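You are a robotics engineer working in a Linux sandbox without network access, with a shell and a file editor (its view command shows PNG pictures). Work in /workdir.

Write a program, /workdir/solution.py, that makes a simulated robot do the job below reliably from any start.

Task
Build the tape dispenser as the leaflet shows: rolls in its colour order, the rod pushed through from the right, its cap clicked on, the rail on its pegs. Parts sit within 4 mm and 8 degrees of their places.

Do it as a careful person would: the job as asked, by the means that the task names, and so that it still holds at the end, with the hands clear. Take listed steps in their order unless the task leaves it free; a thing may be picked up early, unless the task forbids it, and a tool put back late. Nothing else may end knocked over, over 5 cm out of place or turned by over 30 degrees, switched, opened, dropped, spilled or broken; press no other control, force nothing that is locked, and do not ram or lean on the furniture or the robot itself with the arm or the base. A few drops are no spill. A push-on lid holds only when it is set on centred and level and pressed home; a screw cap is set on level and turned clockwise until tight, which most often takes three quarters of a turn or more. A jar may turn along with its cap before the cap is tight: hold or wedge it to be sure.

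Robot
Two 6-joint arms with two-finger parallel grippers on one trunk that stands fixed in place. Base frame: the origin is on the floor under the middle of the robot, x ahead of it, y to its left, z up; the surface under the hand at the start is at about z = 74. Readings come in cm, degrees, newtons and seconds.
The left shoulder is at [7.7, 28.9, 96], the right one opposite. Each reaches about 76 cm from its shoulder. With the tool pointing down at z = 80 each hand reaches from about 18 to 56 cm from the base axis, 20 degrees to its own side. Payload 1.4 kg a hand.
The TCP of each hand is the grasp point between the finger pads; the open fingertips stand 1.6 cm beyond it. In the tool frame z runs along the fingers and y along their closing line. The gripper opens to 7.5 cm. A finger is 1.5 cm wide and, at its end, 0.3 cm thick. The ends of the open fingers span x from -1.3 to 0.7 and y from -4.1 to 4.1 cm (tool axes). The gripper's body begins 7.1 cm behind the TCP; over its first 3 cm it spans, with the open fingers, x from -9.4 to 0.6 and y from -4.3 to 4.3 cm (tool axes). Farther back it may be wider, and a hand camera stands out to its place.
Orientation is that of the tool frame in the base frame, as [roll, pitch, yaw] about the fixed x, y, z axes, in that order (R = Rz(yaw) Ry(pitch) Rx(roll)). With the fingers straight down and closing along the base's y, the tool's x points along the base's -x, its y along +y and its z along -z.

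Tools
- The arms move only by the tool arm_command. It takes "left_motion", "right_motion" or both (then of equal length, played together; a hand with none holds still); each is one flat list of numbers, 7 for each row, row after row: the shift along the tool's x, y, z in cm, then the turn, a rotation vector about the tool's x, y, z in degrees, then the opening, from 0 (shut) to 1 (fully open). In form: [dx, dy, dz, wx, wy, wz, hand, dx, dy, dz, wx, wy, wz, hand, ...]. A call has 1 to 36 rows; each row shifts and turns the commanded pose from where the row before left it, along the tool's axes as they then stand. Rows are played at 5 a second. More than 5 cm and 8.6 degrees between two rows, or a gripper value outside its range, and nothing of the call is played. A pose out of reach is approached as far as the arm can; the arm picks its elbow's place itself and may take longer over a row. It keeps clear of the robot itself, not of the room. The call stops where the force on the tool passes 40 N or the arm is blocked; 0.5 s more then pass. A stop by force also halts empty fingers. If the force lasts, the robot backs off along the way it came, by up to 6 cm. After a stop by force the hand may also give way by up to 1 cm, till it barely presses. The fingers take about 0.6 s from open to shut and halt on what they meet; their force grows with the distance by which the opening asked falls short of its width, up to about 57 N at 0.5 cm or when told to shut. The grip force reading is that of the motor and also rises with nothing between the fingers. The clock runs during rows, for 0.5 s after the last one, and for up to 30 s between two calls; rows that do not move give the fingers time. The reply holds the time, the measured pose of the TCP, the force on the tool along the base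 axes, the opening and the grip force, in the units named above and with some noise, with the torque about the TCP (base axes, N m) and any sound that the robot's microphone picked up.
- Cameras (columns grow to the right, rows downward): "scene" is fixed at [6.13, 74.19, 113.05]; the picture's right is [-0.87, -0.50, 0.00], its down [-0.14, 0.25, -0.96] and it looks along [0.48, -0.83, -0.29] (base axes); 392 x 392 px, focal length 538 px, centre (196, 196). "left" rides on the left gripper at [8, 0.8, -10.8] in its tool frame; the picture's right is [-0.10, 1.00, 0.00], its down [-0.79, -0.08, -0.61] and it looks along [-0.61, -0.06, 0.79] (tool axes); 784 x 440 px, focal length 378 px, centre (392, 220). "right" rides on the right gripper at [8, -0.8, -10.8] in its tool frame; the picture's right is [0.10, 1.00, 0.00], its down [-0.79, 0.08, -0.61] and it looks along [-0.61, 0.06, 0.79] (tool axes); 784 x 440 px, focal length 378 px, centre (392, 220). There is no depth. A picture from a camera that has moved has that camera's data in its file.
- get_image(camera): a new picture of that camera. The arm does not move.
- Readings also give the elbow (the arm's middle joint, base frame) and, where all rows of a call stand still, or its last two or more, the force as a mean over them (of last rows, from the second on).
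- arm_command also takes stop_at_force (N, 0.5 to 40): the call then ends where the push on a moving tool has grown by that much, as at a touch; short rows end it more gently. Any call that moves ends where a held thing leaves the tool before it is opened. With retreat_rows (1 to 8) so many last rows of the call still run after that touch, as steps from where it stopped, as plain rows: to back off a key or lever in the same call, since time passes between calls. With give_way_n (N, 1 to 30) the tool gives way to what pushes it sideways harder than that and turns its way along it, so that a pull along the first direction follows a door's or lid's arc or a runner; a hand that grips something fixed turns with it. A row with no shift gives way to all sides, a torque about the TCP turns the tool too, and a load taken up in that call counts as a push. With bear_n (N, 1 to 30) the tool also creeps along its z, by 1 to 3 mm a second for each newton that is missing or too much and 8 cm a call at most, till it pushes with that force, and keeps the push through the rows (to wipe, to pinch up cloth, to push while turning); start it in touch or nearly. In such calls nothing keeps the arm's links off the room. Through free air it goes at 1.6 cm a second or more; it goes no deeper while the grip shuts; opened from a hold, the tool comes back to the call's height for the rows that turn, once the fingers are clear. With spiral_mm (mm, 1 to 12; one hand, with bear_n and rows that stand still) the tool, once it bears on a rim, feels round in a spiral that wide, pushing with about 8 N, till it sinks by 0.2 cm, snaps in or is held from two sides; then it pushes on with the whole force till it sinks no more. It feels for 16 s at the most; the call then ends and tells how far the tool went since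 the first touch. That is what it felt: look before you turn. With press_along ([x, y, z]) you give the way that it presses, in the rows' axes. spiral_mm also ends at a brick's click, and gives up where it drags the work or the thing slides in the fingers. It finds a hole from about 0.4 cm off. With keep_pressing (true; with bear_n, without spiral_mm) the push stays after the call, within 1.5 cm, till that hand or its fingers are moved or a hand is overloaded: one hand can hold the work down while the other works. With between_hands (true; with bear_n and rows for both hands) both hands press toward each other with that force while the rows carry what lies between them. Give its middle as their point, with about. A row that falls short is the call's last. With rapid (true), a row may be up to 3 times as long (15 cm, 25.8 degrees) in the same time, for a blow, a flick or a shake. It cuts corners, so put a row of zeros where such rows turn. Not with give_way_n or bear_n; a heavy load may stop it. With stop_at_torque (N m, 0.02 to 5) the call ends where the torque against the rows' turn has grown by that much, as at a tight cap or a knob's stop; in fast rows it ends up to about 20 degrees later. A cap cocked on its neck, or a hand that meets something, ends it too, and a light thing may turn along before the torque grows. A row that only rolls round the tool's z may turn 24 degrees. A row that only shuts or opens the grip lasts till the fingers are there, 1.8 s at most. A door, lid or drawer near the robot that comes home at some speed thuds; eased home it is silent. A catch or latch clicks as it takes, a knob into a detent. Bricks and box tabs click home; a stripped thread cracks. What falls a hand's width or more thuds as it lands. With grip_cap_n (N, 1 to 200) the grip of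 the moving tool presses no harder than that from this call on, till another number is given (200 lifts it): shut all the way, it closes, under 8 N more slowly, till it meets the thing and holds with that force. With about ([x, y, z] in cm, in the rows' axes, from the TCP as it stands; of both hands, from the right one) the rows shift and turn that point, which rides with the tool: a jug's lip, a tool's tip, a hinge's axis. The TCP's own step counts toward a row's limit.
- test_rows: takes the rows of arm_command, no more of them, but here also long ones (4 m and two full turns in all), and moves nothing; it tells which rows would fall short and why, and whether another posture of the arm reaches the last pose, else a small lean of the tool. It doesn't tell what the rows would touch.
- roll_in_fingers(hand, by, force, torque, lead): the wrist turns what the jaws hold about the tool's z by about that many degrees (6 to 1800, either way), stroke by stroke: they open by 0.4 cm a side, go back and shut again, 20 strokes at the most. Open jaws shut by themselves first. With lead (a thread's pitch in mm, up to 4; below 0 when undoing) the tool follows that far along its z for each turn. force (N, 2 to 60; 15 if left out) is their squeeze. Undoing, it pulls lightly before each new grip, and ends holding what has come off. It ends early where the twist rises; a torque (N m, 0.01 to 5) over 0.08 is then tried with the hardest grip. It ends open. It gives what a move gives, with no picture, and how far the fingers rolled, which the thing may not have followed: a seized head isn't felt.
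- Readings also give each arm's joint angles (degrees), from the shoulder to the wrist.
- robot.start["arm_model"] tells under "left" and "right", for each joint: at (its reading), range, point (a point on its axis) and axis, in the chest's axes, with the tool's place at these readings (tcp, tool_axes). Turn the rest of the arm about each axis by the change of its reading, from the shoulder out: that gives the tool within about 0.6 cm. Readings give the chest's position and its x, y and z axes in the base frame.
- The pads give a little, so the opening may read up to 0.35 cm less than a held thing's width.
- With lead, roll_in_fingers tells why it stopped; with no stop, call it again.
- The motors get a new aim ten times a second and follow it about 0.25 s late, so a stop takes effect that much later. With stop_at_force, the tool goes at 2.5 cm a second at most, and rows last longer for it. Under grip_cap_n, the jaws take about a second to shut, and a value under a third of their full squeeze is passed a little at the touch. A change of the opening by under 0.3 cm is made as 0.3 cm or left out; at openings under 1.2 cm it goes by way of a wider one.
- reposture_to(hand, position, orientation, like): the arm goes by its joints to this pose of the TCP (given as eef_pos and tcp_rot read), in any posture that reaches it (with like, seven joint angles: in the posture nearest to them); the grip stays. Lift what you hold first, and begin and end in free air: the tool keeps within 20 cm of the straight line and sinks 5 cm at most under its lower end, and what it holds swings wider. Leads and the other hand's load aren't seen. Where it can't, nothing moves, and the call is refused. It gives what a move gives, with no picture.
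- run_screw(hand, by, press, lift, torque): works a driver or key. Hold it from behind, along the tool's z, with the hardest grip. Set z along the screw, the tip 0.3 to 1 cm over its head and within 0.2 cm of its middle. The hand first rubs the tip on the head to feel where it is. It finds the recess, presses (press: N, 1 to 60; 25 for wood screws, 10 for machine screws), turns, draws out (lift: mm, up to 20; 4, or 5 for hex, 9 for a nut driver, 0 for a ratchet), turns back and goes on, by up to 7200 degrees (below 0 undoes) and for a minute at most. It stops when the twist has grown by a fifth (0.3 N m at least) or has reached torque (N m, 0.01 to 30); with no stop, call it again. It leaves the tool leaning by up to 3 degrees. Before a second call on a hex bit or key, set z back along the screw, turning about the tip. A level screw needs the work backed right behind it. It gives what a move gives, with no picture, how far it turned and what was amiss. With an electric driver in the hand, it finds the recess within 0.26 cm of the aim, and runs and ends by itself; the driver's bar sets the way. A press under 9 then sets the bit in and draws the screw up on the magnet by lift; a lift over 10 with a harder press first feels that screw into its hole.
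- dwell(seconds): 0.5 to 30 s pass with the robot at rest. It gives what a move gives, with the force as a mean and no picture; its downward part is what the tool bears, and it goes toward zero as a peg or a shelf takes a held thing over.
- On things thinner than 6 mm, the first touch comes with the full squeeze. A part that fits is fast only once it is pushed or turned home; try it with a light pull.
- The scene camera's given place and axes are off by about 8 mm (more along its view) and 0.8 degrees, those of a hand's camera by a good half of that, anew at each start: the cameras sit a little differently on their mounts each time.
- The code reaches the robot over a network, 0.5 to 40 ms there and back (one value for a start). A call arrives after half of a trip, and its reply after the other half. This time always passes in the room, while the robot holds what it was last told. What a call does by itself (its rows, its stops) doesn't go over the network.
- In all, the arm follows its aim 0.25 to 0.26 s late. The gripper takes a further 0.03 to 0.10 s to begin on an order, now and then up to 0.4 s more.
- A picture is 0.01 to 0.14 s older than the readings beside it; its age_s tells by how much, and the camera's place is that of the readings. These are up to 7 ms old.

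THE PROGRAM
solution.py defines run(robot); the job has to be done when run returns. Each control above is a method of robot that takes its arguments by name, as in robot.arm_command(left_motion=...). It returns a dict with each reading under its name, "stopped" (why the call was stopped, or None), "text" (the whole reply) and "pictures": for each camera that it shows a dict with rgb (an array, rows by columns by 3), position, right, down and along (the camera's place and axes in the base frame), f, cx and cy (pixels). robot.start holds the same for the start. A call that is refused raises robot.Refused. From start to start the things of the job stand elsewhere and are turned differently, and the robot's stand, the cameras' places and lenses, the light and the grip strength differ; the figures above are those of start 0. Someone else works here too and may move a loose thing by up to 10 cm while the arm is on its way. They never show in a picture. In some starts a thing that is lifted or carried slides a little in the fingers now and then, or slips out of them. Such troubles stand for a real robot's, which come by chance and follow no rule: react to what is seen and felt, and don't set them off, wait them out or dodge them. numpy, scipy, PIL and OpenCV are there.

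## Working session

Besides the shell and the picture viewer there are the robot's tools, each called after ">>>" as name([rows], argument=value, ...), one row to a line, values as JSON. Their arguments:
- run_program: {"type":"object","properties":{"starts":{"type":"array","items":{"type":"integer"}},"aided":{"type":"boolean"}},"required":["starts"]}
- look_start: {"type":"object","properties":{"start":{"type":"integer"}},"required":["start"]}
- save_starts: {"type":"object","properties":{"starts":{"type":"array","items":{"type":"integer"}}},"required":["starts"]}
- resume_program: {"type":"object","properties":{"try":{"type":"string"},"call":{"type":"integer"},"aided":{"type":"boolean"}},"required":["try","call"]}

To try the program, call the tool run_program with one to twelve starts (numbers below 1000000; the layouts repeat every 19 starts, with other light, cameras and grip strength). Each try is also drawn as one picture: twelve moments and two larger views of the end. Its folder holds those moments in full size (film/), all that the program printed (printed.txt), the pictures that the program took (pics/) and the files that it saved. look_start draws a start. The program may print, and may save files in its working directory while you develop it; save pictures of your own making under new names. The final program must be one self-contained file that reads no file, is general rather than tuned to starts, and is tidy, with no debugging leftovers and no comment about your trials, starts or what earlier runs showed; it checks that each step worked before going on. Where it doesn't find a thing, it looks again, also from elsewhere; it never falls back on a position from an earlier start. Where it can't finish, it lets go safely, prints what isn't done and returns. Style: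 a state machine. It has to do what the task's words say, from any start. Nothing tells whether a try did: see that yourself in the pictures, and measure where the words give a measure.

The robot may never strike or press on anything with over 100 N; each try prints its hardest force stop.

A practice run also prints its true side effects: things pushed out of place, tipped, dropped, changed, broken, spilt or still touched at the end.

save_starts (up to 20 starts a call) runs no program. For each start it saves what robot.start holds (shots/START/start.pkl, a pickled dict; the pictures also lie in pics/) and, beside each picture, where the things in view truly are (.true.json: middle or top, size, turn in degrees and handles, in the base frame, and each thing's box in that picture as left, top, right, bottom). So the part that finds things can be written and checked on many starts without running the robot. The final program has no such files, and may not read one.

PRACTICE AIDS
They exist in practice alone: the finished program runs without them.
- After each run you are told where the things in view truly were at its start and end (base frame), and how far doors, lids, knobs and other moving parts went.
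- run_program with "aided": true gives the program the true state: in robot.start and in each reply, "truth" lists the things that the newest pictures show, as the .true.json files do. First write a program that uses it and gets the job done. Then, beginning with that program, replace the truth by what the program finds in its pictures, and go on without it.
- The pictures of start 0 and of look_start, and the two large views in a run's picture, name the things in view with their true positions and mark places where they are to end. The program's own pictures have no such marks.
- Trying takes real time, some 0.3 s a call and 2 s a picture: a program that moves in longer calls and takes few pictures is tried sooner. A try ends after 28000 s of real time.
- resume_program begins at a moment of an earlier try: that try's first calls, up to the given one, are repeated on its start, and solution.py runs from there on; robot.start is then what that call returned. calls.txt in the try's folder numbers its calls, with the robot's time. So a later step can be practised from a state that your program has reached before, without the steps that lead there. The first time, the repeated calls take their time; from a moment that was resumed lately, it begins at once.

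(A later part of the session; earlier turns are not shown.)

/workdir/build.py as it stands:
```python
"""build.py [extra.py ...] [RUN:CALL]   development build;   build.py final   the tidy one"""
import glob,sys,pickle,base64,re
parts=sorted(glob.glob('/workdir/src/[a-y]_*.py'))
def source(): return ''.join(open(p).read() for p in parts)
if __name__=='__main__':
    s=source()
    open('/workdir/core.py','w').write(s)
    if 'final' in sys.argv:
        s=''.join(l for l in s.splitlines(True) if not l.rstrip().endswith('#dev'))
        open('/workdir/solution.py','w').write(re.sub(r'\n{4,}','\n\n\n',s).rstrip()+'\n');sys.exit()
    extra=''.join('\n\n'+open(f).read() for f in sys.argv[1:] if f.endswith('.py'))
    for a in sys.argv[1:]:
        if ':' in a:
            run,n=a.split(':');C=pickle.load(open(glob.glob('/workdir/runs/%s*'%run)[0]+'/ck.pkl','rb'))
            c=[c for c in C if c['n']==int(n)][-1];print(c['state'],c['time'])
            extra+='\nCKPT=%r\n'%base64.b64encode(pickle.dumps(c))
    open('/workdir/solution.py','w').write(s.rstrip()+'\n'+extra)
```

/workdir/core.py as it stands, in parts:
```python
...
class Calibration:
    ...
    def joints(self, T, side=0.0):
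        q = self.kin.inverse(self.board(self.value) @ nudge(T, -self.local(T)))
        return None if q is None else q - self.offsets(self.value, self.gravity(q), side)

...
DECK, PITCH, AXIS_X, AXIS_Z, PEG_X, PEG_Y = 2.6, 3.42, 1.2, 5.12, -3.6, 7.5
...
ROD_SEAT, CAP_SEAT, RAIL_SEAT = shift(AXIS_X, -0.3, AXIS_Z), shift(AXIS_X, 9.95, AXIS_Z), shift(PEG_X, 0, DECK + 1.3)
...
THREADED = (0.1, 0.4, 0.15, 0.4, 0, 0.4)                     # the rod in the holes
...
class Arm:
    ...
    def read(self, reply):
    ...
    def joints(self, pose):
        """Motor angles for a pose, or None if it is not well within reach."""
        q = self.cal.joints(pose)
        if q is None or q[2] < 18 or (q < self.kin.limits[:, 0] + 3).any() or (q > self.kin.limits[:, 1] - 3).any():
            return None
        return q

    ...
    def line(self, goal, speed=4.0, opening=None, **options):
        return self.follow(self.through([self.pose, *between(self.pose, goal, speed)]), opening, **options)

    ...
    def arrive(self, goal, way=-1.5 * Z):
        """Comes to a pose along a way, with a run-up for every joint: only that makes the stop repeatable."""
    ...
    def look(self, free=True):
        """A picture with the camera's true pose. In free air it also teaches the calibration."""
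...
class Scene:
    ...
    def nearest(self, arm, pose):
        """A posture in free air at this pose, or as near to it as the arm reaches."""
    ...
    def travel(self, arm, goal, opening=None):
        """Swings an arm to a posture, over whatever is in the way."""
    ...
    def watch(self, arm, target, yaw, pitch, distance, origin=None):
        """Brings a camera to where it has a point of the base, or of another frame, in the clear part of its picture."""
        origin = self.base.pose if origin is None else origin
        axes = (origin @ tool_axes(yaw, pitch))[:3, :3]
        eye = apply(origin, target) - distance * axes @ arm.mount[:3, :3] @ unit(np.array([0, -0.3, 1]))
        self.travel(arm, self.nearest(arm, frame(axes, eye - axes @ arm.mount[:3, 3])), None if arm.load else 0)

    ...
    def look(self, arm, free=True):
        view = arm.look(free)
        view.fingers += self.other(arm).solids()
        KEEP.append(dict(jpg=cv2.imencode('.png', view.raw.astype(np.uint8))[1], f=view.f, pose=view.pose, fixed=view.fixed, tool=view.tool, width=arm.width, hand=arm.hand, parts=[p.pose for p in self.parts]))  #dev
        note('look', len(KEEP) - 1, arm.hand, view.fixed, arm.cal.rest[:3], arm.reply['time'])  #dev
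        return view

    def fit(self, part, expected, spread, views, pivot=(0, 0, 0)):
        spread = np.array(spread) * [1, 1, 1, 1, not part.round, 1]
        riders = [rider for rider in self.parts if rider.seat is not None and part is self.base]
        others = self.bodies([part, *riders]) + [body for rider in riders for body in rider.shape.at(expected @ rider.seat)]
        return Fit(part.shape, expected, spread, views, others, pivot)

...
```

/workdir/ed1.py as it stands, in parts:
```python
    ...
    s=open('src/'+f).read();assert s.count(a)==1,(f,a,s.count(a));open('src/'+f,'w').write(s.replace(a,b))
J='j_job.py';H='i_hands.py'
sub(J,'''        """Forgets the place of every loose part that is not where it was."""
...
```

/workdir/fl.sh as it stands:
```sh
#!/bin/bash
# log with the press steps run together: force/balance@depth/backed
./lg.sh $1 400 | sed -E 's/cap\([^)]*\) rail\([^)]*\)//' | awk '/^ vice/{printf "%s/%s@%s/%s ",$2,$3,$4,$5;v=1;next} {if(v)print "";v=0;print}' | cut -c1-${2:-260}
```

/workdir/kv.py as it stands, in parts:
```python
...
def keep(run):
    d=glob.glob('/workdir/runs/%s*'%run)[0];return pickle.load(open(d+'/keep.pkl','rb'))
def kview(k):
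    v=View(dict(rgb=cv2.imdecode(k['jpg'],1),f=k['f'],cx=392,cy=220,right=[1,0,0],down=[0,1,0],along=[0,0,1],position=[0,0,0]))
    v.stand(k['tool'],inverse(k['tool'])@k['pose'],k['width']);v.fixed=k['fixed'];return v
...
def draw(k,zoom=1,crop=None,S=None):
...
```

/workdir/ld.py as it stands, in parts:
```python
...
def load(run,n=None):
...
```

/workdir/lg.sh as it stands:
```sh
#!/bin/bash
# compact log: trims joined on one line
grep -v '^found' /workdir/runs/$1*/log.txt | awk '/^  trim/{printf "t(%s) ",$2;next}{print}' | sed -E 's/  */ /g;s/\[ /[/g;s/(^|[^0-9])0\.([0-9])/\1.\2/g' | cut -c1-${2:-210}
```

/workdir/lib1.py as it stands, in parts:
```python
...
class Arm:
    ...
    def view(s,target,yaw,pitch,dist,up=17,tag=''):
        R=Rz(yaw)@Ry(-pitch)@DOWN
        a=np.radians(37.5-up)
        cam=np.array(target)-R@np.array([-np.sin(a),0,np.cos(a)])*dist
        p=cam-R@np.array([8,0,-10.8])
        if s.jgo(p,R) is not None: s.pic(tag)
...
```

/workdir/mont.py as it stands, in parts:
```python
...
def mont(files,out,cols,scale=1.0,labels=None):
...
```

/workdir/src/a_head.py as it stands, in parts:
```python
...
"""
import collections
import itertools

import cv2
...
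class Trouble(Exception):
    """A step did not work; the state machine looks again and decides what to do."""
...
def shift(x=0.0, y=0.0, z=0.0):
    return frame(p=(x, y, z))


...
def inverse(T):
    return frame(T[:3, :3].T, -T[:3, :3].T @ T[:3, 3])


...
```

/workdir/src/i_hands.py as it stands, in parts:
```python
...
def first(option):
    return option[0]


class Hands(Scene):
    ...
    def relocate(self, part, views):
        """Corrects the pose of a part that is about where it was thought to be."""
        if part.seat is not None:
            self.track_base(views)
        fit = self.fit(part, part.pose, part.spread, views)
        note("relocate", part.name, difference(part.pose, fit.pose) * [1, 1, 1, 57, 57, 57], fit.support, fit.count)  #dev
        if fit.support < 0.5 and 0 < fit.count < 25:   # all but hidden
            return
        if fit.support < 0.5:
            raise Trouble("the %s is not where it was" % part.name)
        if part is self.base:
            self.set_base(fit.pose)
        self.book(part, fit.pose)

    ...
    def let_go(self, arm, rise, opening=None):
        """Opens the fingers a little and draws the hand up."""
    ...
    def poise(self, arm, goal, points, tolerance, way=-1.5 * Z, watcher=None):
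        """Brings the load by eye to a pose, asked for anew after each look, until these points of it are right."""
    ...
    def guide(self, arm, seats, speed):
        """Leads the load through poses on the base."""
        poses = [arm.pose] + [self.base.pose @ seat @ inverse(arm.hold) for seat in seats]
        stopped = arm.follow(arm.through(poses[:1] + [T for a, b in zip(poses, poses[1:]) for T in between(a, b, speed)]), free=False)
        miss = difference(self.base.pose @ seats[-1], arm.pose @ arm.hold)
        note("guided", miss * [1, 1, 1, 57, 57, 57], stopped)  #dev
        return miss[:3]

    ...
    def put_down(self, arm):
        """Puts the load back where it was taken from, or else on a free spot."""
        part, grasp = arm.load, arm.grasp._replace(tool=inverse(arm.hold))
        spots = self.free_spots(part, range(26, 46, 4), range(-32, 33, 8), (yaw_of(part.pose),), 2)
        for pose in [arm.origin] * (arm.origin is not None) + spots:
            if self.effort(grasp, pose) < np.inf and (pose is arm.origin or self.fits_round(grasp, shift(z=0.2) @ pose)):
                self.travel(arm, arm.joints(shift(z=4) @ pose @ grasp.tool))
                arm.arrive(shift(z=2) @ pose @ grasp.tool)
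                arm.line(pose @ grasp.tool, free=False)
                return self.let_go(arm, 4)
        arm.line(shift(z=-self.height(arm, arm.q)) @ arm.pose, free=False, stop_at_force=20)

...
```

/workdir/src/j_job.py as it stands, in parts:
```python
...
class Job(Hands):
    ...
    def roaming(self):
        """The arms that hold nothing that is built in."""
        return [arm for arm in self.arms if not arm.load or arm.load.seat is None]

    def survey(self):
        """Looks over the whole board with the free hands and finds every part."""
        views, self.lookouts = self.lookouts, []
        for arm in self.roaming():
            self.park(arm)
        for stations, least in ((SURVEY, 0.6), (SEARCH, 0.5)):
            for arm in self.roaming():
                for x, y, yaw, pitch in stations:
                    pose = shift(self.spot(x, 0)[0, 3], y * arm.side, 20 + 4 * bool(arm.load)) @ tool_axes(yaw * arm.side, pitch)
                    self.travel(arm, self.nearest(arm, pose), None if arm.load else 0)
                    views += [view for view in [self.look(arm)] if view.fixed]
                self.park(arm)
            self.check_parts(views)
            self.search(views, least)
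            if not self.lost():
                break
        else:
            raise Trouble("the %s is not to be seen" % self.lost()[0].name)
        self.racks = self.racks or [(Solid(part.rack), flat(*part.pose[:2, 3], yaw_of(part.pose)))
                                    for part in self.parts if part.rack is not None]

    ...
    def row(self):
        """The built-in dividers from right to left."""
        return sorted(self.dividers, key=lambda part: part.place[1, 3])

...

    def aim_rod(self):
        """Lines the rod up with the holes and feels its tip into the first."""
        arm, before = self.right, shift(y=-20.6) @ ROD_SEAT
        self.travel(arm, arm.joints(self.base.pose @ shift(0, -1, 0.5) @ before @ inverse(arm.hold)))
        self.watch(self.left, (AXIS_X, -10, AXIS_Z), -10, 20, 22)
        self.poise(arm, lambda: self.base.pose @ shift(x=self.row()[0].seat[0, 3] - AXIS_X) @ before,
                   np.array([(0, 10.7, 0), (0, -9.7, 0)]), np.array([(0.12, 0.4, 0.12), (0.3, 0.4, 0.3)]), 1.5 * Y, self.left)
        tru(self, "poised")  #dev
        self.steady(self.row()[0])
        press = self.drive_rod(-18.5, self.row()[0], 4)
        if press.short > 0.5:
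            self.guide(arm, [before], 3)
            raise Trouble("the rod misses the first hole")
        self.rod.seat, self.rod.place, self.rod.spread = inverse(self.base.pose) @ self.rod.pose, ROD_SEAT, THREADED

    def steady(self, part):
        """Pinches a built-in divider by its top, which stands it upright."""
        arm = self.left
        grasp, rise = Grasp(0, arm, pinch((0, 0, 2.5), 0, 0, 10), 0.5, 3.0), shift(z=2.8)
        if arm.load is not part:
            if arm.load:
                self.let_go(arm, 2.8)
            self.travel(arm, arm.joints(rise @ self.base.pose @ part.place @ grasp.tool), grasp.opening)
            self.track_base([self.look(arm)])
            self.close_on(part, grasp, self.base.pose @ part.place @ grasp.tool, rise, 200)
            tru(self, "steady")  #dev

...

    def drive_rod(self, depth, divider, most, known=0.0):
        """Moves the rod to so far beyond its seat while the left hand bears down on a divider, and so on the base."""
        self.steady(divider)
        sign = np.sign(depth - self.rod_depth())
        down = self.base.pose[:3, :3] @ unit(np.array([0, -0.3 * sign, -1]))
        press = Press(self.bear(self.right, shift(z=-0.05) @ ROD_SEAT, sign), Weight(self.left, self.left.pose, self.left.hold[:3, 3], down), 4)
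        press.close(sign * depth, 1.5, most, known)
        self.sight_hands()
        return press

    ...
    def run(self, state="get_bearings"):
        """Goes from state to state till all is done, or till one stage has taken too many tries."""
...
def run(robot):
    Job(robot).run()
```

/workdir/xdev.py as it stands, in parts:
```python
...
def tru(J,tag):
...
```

>>> resume_program(try="057_start44", call=315)

```text
start 44: the program ran to its end; ended at 1057 s after 164 calls; force stops 0; side effects: none; picture: runs/058_start44/film.png
truly, at the start (base frame, cm): dispenser base middle [37.6, 14.1, 76.8], turned -144.0 degrees; divider middle [41.3, 46.6, 78.5], turned -90.0 degrees; divider middle [41.3, 42.6, 78.5], turned -90.0 degrees; divider middle [41.3, 38.6, 78.5], turned -90.0 degrees; divider middle [41.2, 34.6, 78.5], turned -90.0 degrees; divider middle [41.2, 30.6, 78.5], turned -90.0 degrees; divider middle [41.2, 26.6, 78.5], turned -90.0 degrees; washi tape middle [27.3, -19.0, 77.2], turned -178.0 degrees; washi tape middle [27.2, -30.2, 77.2], turned -178.0 degrees; washi tape middle [27.4, -7.8, 77.2], turned -178.0 degrees; washi tape middle [27.3, -24.6, 77.2], turned -178.0 degrees; washi tape middle [27.4, -13.4, 77.2], turned -178.0 degrees; dispenser rod middle [45.3, -18.6, 76.2], turned -93.0 degrees; front rail middle [22.9, 21.3, 76.3], turned -99.0 degrees; end cap middle [28.2, 30.7, 76.2], turned -90.0 degrees; blue project board middle [33.0, 8.2, 75.1], turned -90.0 degrees
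truly, at the end (base frame, cm): dispenser base middle [37.8, 1.2, 76.8], turned -95.0 degrees; divider middle [39.7, 9.9, 80.0], turned 85.0 degrees; divider middle [39.4, 6.2, 80.0], turned 85.0 degrees; divider middle [39.1, 2.5, 80.0], turned 85.0 degrees; divider middle [38.8, -0.8, 80.0], turned 85.0 degrees; divider middle [38.5, -4.0, 80.0], turned -95.0 degrees; divider middle [38.3, -7.4, 80.0], turned 85.0 degrees; washi tape middle [39.6, 7.8, 79.8], turned -5.0 degrees; washi tape middle [39.3, 4.3, 79.8], turned -5.0 degrees; washi tape middle [39.0, 0.9, 79.8], turned 175.0 degrees; washi tape middle [38.7, -2.5, 79.8], turned -5.0 degrees; washi tape middle [38.4, -5.8, 79.8], turned 175.0 degrees; dispenser rod middle [34.6, -6.5, 78.5], turned -61.0 degrees; front rail middle [22.9, 21.3, 76.3], turned -99.0 degrees; end cap middle [28.2, 30.7, 76.2], turned -91.0 degrees; blue project board middle [33.0, 8.2, 75.1], turned -90.0 degrees
set_roll: forced
aim_rod: the rod misses the first hole
survey: a pose is out of reach
survey: a pose is out of reach
survey: a pose is out of reach
survey: a pose is out of reach
put_down: the right arm has no clear way
Not done: the rod is not built in; the cap is not built in; the rail is not built in; the rod is not home; the cap is not clicked on.
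```

```bash
cd /workdir && ./fl.sh 058 230 | sed -n '/== take_rod/,$p' | head -120
```

```text
== take_rod call 355 t 790.50
chose rod right .00 .00
look 14 right True [.09 .02 .28] 795.60
relocate rod [.01 -.03 0. .02 -0. .08] 1.00 84
at grasp [.15 -.03 .01 -.02 -.18 -.11]
gripped 2.26 51.90 [.04 -.03 -.13 -.01 .09 -.11]
lifted 2.26 [.21 .05 .14 .01 -.28 .38] [4.2, .4, -1.1]
look 15 right True [.05 .03 .11] 808.10
hold [-.11 .12 .2 .27 -.02 .69] .99 199 [.02 .09 .07 .23 0. .08]
look 16 left True [-.1 .02 .05] 815.70
relocate rod [-.07 -.24 -.41 -2.29 .18 -.05] .97 224
at grasp [-.01 -.04 -.05 -.19 -.16 .04]
gripped .90 52.50 [-.03 .01 -.1 -.09 -.09 .08]
look 17 right True [.13 .03 .14] 826.80
relocate rod [-.09 -.12 -.07 -.16 .01 -.15] .98 184
at grasp [.03 0. .13 .03 .03 .09]
gripped 2.26 51.80 [.02 -.01 .11 -.02 .09 .05]
== aim_rod call 380 t 835.20
look 18 right True [.07 .02 .05] 836.60
look 19 left True [-.04 -.01 -.08] 841.90
hold [-.01 .17 -.15 -.44 .04 .39] .94 314 [.02 .04 .02 .08 0. .07]
track [.02 -.01 .14] .90 31 -5.4/1.00 5.0/.90 -.8/.98 5.4/.85 5.0/.85 4.7/.66
poise [-.13 -.9 .06 -.03 -.9 .3 ]
t(1.88) t(.64) look 20 right True [.06 -.01 .04] 846.90
look 21 left True [-.07 -.01 -.06] 841.90
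hold [-0. .02 -.04 -.19 .02 .02] .94 313 [.02 .04 .02 .08 0. .07]
track [-.02 -0. .2 ] .97 32 -4.9/1.00 5.1/1.00 -.7/.98 5.5/.89 5.0/.86 4.7/.60
poise [-.07 -.08 -.12 -.05 -.08 -.04]
look 22 left True [-.14 .04 -.02] 849.20
track [-0. 0. -.13] 1.00 27 -4.6/.88 5.0/1.00 -.8/.94 5.3/.88 4.9/.95 5.0/.66
at grasp [-.03 -.01 .14 .12 .14 .16]
gripped .43 52.10 [-.15 .05 -.34 .14 .34 .19]
.0/4.0@-20.23/.00 .4/4.0@-19.57/.00 .2/4.0@-19.16/.00 .7/4.0@-19.12/.00 2.1/4.0@-19.09/.00 3.4/4.0@-19.08/.00 4.8/4.0@-19.10/.00 
pressed 6 steps 4.8 N short .60 False
.0/.0@-19.15/.00 
look 23 left True [-.02 .1 -.05] 863.80
look 24 right True [.06 .05 .06] 863.80
track [.02 -.01 -.15] .92 77 .0/.00 .0/.87 -1.1/.97 -.2/.94 4.3/.91 4.8/.67
rod at [-1.65 -19.02 -.05 -.64 -.54 .83]
guided [-.01 .04 -.04 .16 -.3 .19] None
TROUBLE aim_rod the rod misses the first hole
== recover call 404 t 865.60
== survey call 408 t 871.70
look 25 left True [-.05 -.03 .07] 887.70
look 26 left True [-.05 -.05 .06] 892.20
look 27 left True [.03 -.04 -.06] 897.00
look 28 left True [-.01 -.01 -.07] 901.60
look 29 left True [.08 .06 -.04] 907.00
look 30 right True [-.06 .08 .02] 914.50
look 31 right True [-.15 .03 -.01] 921.60
TROUBLE survey a pose is out of reach
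== recover call 425 t 921.60
STOP None time: 923.0
left_eef_pos: [28.13, 35.76, 95.99]
left_tcp_rot: [-179.7, 2.4, 149.9]
left_wrist_force: [2.4, .4, .9]
left_ft_torque: [.04, .02, .06]
left_gripper_width: .0
left_grip_force: 39.6
le
== survey call 426 t 923.00
look 32 left True [-.04 -0. .07] 931.40
look 33 left True [-.06 -.05 .08] 936.00
look 34 left True [.02 -.04 -.07] 940.70
look 35 left True [-.01 -.03 -.08] 945.30
look 36 left True [.06 .06 -.03] 950.70
look 37 right True [-.13 .2 0. ] 958.20
look 38 right True [-.13 .04 -.03] 965.40
TROUBLE survey a pose is out of reach
== recover call 442 t 965.40
STOP None time: 966.7
left_eef_pos: [28.16, 35.77, 95.9]
left_tcp_rot: [-179.7, 2.5, 150.3]
left_wrist_force: [2.6, 1.1, 1.3]
left_ft_torque: [.05, .04, .03]
left_gripper_width: .0
left_grip_force: 39.4
lef
== survey call 443 t 966.70
look 39 left True [-.05 -.01 .05] 975.10
look 40 left True [-.05 -.04 .09] 979.70
look 41 left True [.02 -.05 -.06] 984.40
look 42 left True [-.04 .04 -.06] 989.10
look 43 left True [.05 .03 -.02] 994.50
look 44 right True [-.14 .17 .01] 1002.00
look 45 right True [-.14 .03 -.02] 1009.10
TROUBLE survey a pose is out of reach
== recover call 459 t 1009.10
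STOP None time: 1010.5
left_eef_pos: [28.24, 35.77, 95.93]
left_tcp_rot: [-179.8, 2.3, 150.2]
left_wrist_force: [1.2, 1.0, .1]
left_ft_torque: [.03, -.02, .07]
left_gripper_width: .0
left_grip_force: 39.4

== survey call 460 t 1010.50
look 46 left True [-.04 -0. .05] 1018.90
look 47 left True [-.07 -.02 .06] 1023.50
look 48 left True [.02 -.04 -.06] 1028.20
look 49 left True [.01 -.02 -.07] 1033.00
look 50 left True [.07 .05 -.03] 1038.40
look 51 right True [-.12 .16 0. ] 1045.90
look 52 right True [-.09 .02 -.03] 1053.10
TROUBLE survey a pose is out of reach
== recover call 476 t 1053.10
STOP None time: 1057.5
left_eef_pos: [28.21, 35.8, 95.86]
left_tcp_rot: [-179.7, 2.5, 150.1]
left_wrist_force: [2.2, -.4, -.5]
left_ft_torque: [.04, .03, .04]
left_gripper_width: .0
left_grip_force: 39.3

== end call 479 t 1057.50
```

View /workdir/runs/058_start44/film.png

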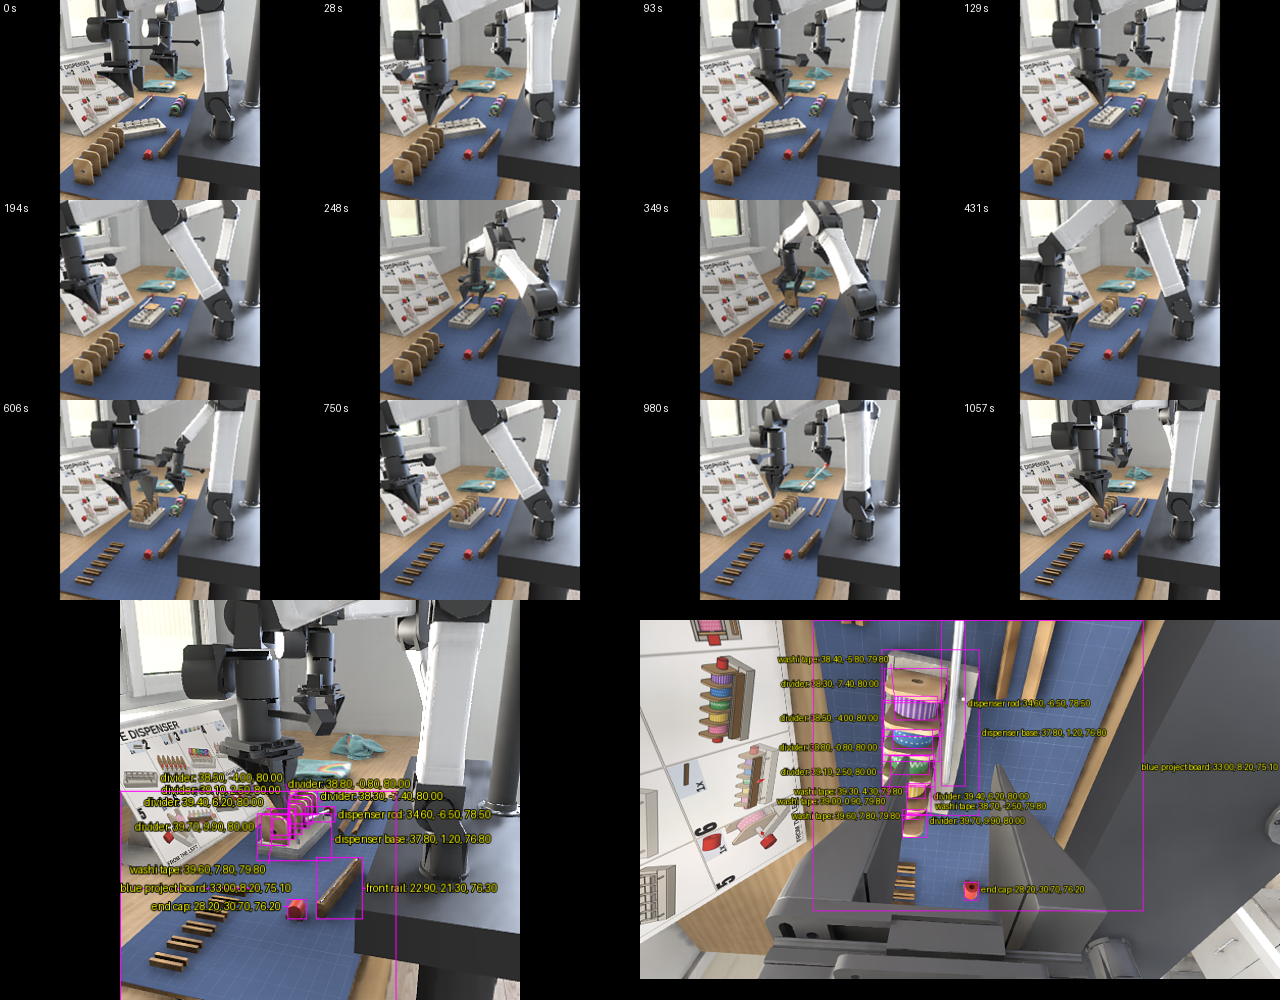

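```bash
cd /workdir && cat > t60.py <<'EOF'
import sys
from kv import *
K=keep(sys.argv[1]);crop=eval(sys.argv[2]);z=float(sys.argv[3])
ims=[draw(K[int(i)],z,crop) for i in sys.argv[4:]]
mont(ims,'/workdir/v/a.png',2,1,sys.argv[4:])
EOF
python3 kv.py 058 2 1 20 21 23 24 raw; grep -A12 'gripped 0.43' runs/058*/log.txt | cut -c1-170
```

```text
gripped 0.43 52.10 [-0.15  0.05 -0.34  0.14  0.34  0.19]
  vice 0.0 4.0  -20.23 0.00 [-0.02 -0.19 -0.32  0.13] [-0.02 -0.06 -0.09 -0.04] [2.1, -2.5, -0.5] 
  vice 0.4 4.0  -19.57 0.00 [-0.11 -0.13  0.22  0.01] [-0.02 -0.06 -0.1  -0.01] [3.9, -3.4, -0.4] 
  vice 0.2 4.0  -19.16 0.00 [-0.12 -0.09 -0.23 -0.2 ] [-0.01 -0.07 -0.03  0.03] [2.4, -3.5, -0.5] 
  vice 0.7 4.0  -19.12 0.00 [-0.14 -0.05 -0.3  -0.21] [-0.01 -0.07 -0.03  0.04] [0.5, -5.7, 0.9] 
  vice 2.1 4.0  -19.09 0.00 [-0.06  0.04 -0.56 -0.03] [-0.01 -0.08 -0.11  0.02] [2.8, -8.0, 0.1] 
  vice 3.4 4.0  -19.08 0.00 [-0.04 -0.01 -0.52  0.  ] [-0.04 -0.15 -0.09 -0.03] [5.3, -10.1, -0.1] 
  vice 4.8 4.0  -19.10 0.00 [-0.04 -0.02 -0.46  0.02] [-0.03 -0.17 -0.1  -0.03] [-4.5, -7.8, 0.0] 
pressed 6 steps 4.8 N short 0.60 False
  vice 0.0 0.0  -19.15 0.00 [ 0.05  0.1  -0.42  0.59] [ 0.03  0.03  0.04 -0.02] [-3.6, 3.2, 0.1] 
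look 23 left True [-0.02  0.1  -0.05] 863.80
look 24 right True [0.06 0.05 0.06] 863.80
track [ 0.02 -0.01 -0.15] 0.92 77 0.0/0.00 0.0/0.87 -1.1/0.97 -0.2/0.94 4.3/0.91 4.8/0.67
```

View /workdir/v/a.png

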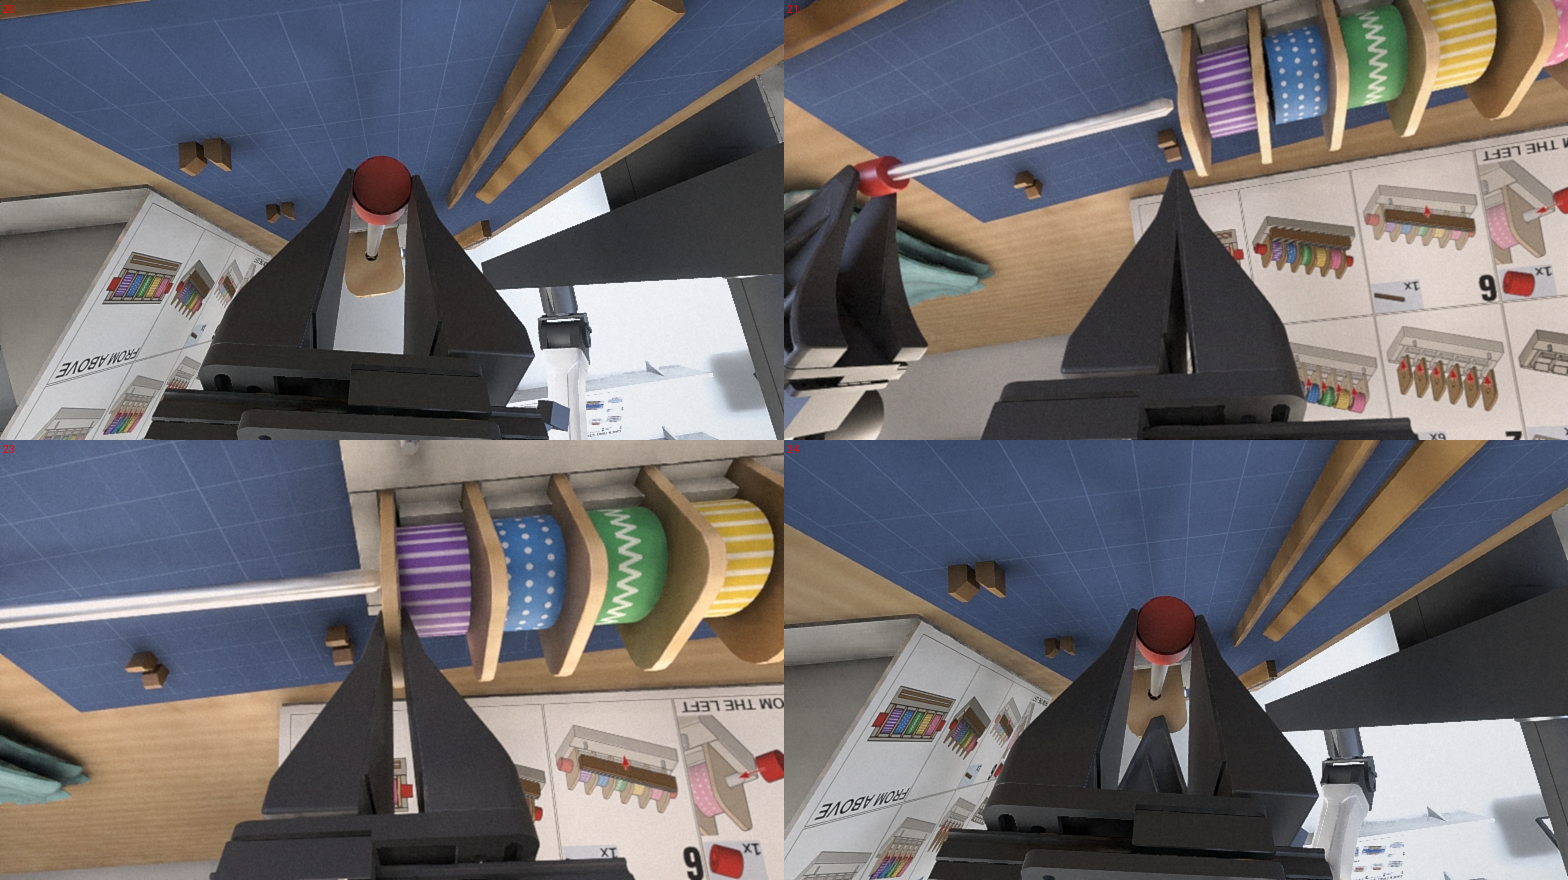

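```bash
cd /workdir && python3 - <<'EOF'
from kv import *
K=keep('058')
ims=[Image.fromarray(cv2.resize(kview(K[i]).raw.astype(np.uint8)[200:310,315:425],None,fx=5,fy=5,interpolation=cv2.INTER_CUBIC)) for i in (20,24)]
ims.append(Image.fromarray(cv2.resize(kview(K[23]).raw.astype(np.uint8)[90:200,315:425],None,fx=5,fy=5,interpolation=cv2.INTER_CUBIC)))
mont(ims,'/workdir/v/a.png',3,1,[20,24,23])
EOF
for r in runs/057* runs/05[0-2]*; do echo $r; ./fl.sh ${r#runs/} 200 | sed -n '/== aim_rod/,/== push_rod/p' | grep -E '^poise|@|pressed' | tail -4 | head -3; done
```

```text
runs/057_start39
poise [0. -.09 -.06 -.04 -.09 -.03]
.0/4.0@-20.16/.00 .2/4.0@-19.60/.00 .3/4.0@-18.99/.00 .2/4.0@-18.62/.00 .8/4.0@-18.61/.00 2.3/4.0@-18.60/.00 3.7/4.0@-18.61/.00 5.1/4.0@-18.61/.00 
pressed 7 steps 5.1 N short .11 False
runs/057_start41
poise [.01 .01 -.07 -.03 .01 0. ]
.0/4.0@-20.15/.00 .4/4.0@-19.59/.00 .5/4.0@-18.90/.00 .3/4.0@-18.65/.00 1.2/4.0@-18.65/.00 2.6/4.0@-18.63/.00 4.0/4.0@-18.62/.00 5.4/4.0@-18.58/.00 
pressed 7 steps 5.4 N short .08 False
runs/057_start42
poise [.01 -.15 -.07 -.03 -.15 .09]
.0/4.0@-20.30/.00 .3/4.0@-19.71/.00 .3/4.0@-19.01/.00 .1/4.0@-18.66/.00 .7/4.0@-18.65/.00 2.2/4.0@-18.61/.00 3.5/4.0@-18.56/.00 4.8/4.0@-18.57/.00 
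pressed 7 steps 4.8 N short .07 False
runs/057_start44
runs/057_start45
poise [.09 -.11 .09 .07 -.11 .04]
.0/4.0@-20.28/.00 .4/4.0@-19.65/.00 .3/4.0@-19.04/.00 .3/4.0@-18.74/.00 1.1/4.0@-18.72/.00 2.5/4.0@-18.73/.00 3.9/4.0@-18.72/.00 5.3/4.0@-18.65/.00 
pressed 7 steps 5.3 N short .15 False
runs/057_start53
poise [-.05 -.03 -.02 -.18 -.03 .07]
.0/4.0@-20.17/.00 .4/4.0@-19.64/.00 .5/4.0@-19.05/.00 .5/4.0@-18.70/.00 1.2/4.0@-18.68/.00 2.6/4.0@-18.64/.00 3.9/4.0@-18.63/.00 5.3/4.0@-18.60/.00 
pressed 7 steps 5.3 N short .10 False
runs/057_start55
poise [-.03 -.12 .05 -.04 -.12 .11]
.0/4.0@-20.38/.00 .7/4.0@-19.70/.00 .4/4.0@-19.05/.00 .3/4.0@-18.75/.00 1.1/4.0@-18.75/.00 2.5/4.0@-18.75/.00 4.0/4.0@-18.76/.00 5.4/4.0@-18.72/.00 
pressed 7 steps 5.4 N short .22 False
runs/057_start56
poise [-.05 -.05 -.01 -.03 -.05 .02]
.0/4.0@-20.11/.00 .2/4.0@-19.53/.00 .2/4.0@-18.97/.00 .3/4.0@-18.69/.00 1.1/4.0@-18.66/.00 2.5/4.0@-18.66/.00 3.9/4.0@-18.65/.00 5.3/4.0@-18.58/.00 
pressed 7 steps 5.3 N short .08 False
runs/050_start40
runs/050_start43
poise [-.08 -.16 -.11 .01 -.16 .04]
.0/4.0@-20.19/.00 .1/4.0@-19.67/.00 .3/4.0@-19.07/.00 .3/4.0@-18.66/.00 .8/4.0@-18.65/.00 2.2/4.0@-18.58/.00 3.5/4.0@-18.55/.00 4.8/4.0@-18.54/.00 
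pressed 7 steps 4.8 N short .04 False
runs/050_start51
poise [0. .03 -.06 -.09 .03 -.03]
.0/4.0@-20.06/.00 .2/4.0@-19.44/.00 .2/4.0@-18.76/.00 .0/4.0@-18.64/.00 1.2/4.0@-18.63/.00 2.6/4.0@-18.62/.00 4.0/4.0@-18.62/.00 
pressed 6 steps 4.0 N short .12 False
runs/050_start52
poise [-.05 -.08 -.04 -.13 -.08 .01]
.0/4.0@-20.12/.00 .1/4.0@-19.58/.00 .3/4.0@-18.92/.00 .1/4.0@-18.60/.00 .8/4.0@-18.60/.00 2.3/4.0@-18.61/.00 3.7/4.0@-18.62/.00 5.2/4.0@-18.63/.00 
pressed 7 steps 5.2 N short .13 False
runs/051_start40
runs/052_start40
```

View /workdir/v/a.png

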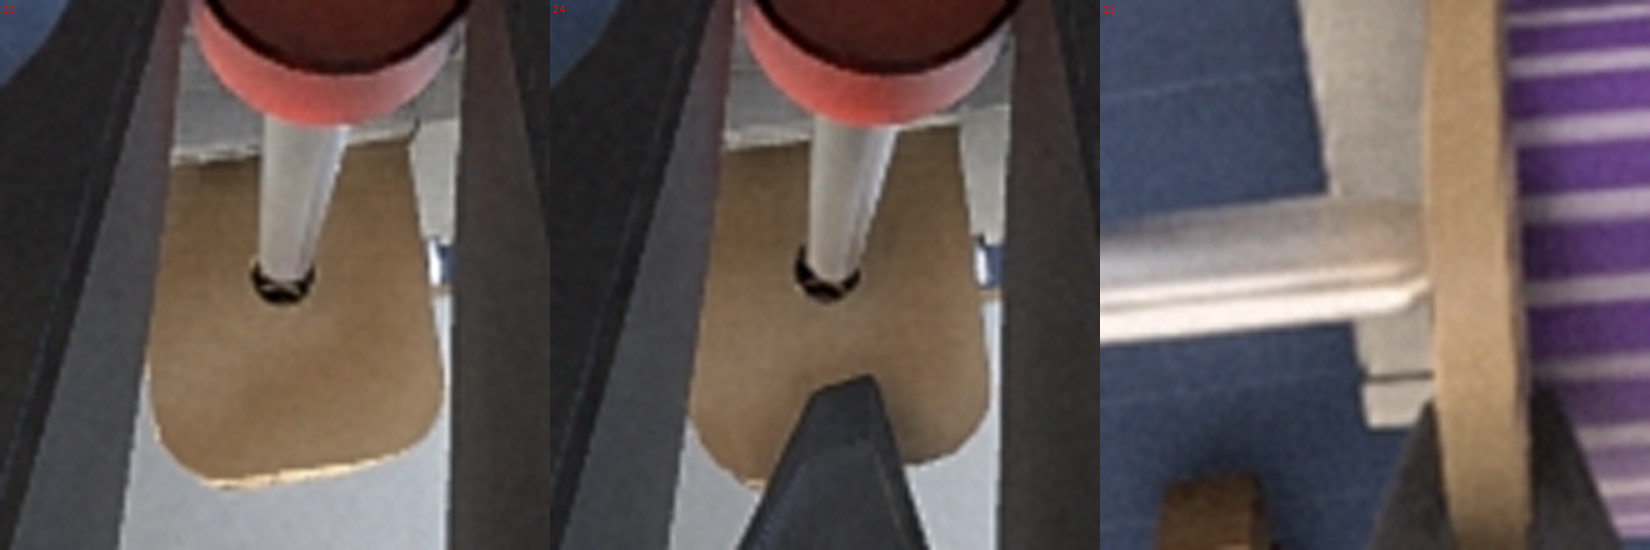

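```bash
cd /workdir && head -22 src/a_head.py && cat > ed2.py <<'EOF'
def sub(f,a,b):
    s=open('src/'+f).read();assert s.count(a)==1,(f,a,s.count(a));open('src/'+f,'w').write(s.replace(a,b))
J='j_job.py';H='i_hands.py'
sub('a_head.py',"import collections\n","import collections\nimport contextlib\n")
sub(J,'''        """The arms that hold nothing that is built in."""
        return [arm for arm in self.arms if not arm.load or arm.load.seat is None]
''','''        """The arms that hold nothing that is built in, or too long to be swung about."""
        return [arm for arm in self.arms if not arm.load or arm.load.seat is None and arm.load is not self.rod]
''')
sub(J,'''                    self.travel(arm, self.nearest(arm, pose), None if arm.load else 0)
                    views += [view for view in [self.look(arm)] if view.fixed]
''','''                    with contextlib.suppress(Trouble):
                        self.travel(arm, self.nearest(arm, pose), None if arm.load else 0)
                        views += [view for view in [self.look(arm)] if view.fixed]
''')
s=open('src/'+J).read()
a=s.index('    def aim_rod(self):');b=s.index('    def steady')
s=s[:a]+'''    def aim_rod(self):
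        """Lines the rod up with the holes and feels its tip into the first."""
        arm, divider, before = self.right, self.row()[0], shift(y=-20.6) @ ROD_SEAT
        self.travel(arm, arm.joints(self.base.pose @ shift(0, -1, 0.5) @ before @ inverse(arm.hold)))
        for height in (0.03, 0.2, -0.12):
            self.watch(self.left, (AXIS_X, -10, AXIS_Z), -10, 20, 22)
            self.poise(arm, lambda: self.base.pose @ shift(divider.seat[0, 3] - AXIS_X, 0, height) @ before,
                       np.array([(0, 10.7, 0), (0, -9.7, 0)]), np.array([(0.12, 0.4, 0.12), (0.3, 0.4, 0.3)]), 1.5 * Y, self.left)
            tru(self, "poised")  #dev
            if self.drive_rod(-18.5, divider, 4, height=height).short < 0.45:
                break
            self.guide(arm, [before], 3)
            self.let_go(self.left, 2.8)
        else:
            raise Trouble("the rod misses the first hole")
        self.rod.seat, self.rod.place, self.rod.spread = inverse(self.base.pose) @ self.rod.pose, ROD_SEAT, THREADED

'''+s[b:]
open('src/'+J,'w').write(s)
sub(J,"def drive_rod(self, depth, divider, most, known=0.0):","def drive_rod(self, depth, divider, most, known=0.0, height=-0.05):")
sub(J,"shift(z=-0.05) @ ROD_SEAT, sign)","shift(z=height) @ ROD_SEAT, sign)")
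sub(H,"if fit.support < 0.5 and 0 < fit.count < 25:   # all but hidden","if fit.support < 0.5 and fit.count < 25:   # hidden, or all but")
sub(H,'''                self.travel(arm, arm.joints(shift(z=4) @ pose @ grasp.tool))
                arm.arrive(shift(z=2) @ pose @ grasp.tool)
                arm.line(pose @ grasp.tool, free=False)
                return self.let_go(arm, 4)
''','''                with contextlib.suppress(Trouble):
                    self.travel(arm, arm.joints(shift(z=4) @ pose @ grasp.tool))
                    arm.arrive(shift(z=2) @ pose @ grasp.tool)
                    arm.line(pose @ grasp.tool, free=False)
                    return
''')
EOF
python3 ed2.py
cat > xf.py <<'EOF'
def experiment(J,state):
    orig=J.drive_rod; n=[0]
    def dr(*a,**k):
        n[0]+=1
        if n[0]<=4: k['height']=0.8
        return orig(*a,**k)
    J.drive_rod=dr; J.run(state)
EOF
python3 build.py xdev.py xf.py 058_start44:380
```

```text
"""Builds the washi tape dispenser from its leaflet with two soft arms.

All lengths are in cm. Work is done in the frame of the blue board: origin in the middle of
its top, x away from the robot, y to the left. The board's printed grid gives the true pose
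of a hand camera in every picture, and the parts are located by fitting their outlines.
"""
import collections
import itertools

import cv2
import numpy as np
from scipy.spatial import ConvexHull

EYE = np.eye(3)
X, Y, Z = EYE


np.set_printoptions(precision=2, suppress=True, linewidth=200)  #dev
LOG, KEEP, TRACE = [], [], []  #dev
def note(*a): LOG.append(" ".join("%.2f" % x if isinstance(x, float) else str(x) for x in a))  #dev
class Trouble(Exception):
    """A step did not work; the state machine looks again and decides what to do."""
aim_rod 835.2
```

>>> resume_program(try="058_start44", call=380)

```text
start 44: the program ran to its end; ended at 1346 s after 398 calls; force stops 0; side effects: none; picture: runs/059_start44/film.png
truly, at the start (base frame, cm): dispenser base middle [37.6, 14.1, 76.8], turned -144.0 degrees; divider middle [41.3, 46.6, 78.5], turned -90.0 degrees; divider middle [41.3, 42.6, 78.5], turned -90.0 degrees; divider middle [41.3, 38.6, 78.5], turned -90.0 degrees; divider middle [41.2, 34.6, 78.5], turned -90.0 degrees; divider middle [41.2, 30.6, 78.5], turned -90.0 degrees; divider middle [41.2, 26.6, 78.5], turned -90.0 degrees; washi tape middle [27.3, -19.0, 77.2], turned -178.0 degrees; washi tape middle [27.2, -30.2, 77.2], turned -178.0 degrees; washi tape middle [27.4, -7.8, 77.2], turned -178.0 degrees; washi tape middle [27.3, -24.6, 77.2], turned -178.0 degrees; washi tape middle [27.4, -13.4, 77.2], turned -178.0 degrees; dispenser rod middle [45.3, -18.6, 76.2], turned -93.0 degrees; front rail middle [22.9, 21.3, 76.3], turned -99.0 degrees; end cap middle [28.2, 30.7, 76.2], turned -90.0 degrees; blue project board middle [33.0, 8.2, 75.1], turned -90.0 degrees
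truly, at the end (base frame, cm): dispenser base middle [37.8, 1.6, 76.8], turned -95.0 degrees; divider middle [39.8, 9.9, 80.0], turned 85.0 degrees; divider middle [39.5, 6.6, 80.0], turned 85.0 degrees; divider middle [39.2, 3.2, 80.0], turned 85.0 degrees; divider middle [38.9, -0.2, 80.0], turned 85.0 degrees; divider middle [38.6, -3.6, 80.0], turned -96.0 degrees; divider middle [38.3, -7.0, 80.0], turned 85.0 degrees; washi tape middle [39.6, 8.3, 79.8], turned -5.0 degrees; washi tape middle [39.4, 5.0, 79.8], turned -5.0 degrees; washi tape middle [39.0, 1.7, 79.8], turned 175.0 degrees; washi tape middle [38.8, -1.9, 79.8], turned -5.0 degrees; washi tape middle [38.5, -5.3, 79.8], turned 175.0 degrees; dispenser rod middle [39.0, 1.0, 79.8], turned 175.0 degrees; front rail middle [34.2, 2.0, 79.0], turned -95.0 degrees; end cap middle [40.0, 11.3, 79.8], turned 175.0 degrees; folded teal t-shirt middle [49.6, -53.2, 77.1], turned -89.0 degrees
aim_rod: the rod misses the first hole
The dispenser is built.
```

```bash
cd /workdir && python3 build.py xdev.py && rm -rf src_bak3 && cp -r src src_bak3 && df -h . | tail -1 && du -sh runs
```

```text
/dev/vda        252G  5.7G   76G   7% /
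3.7G	runs
```

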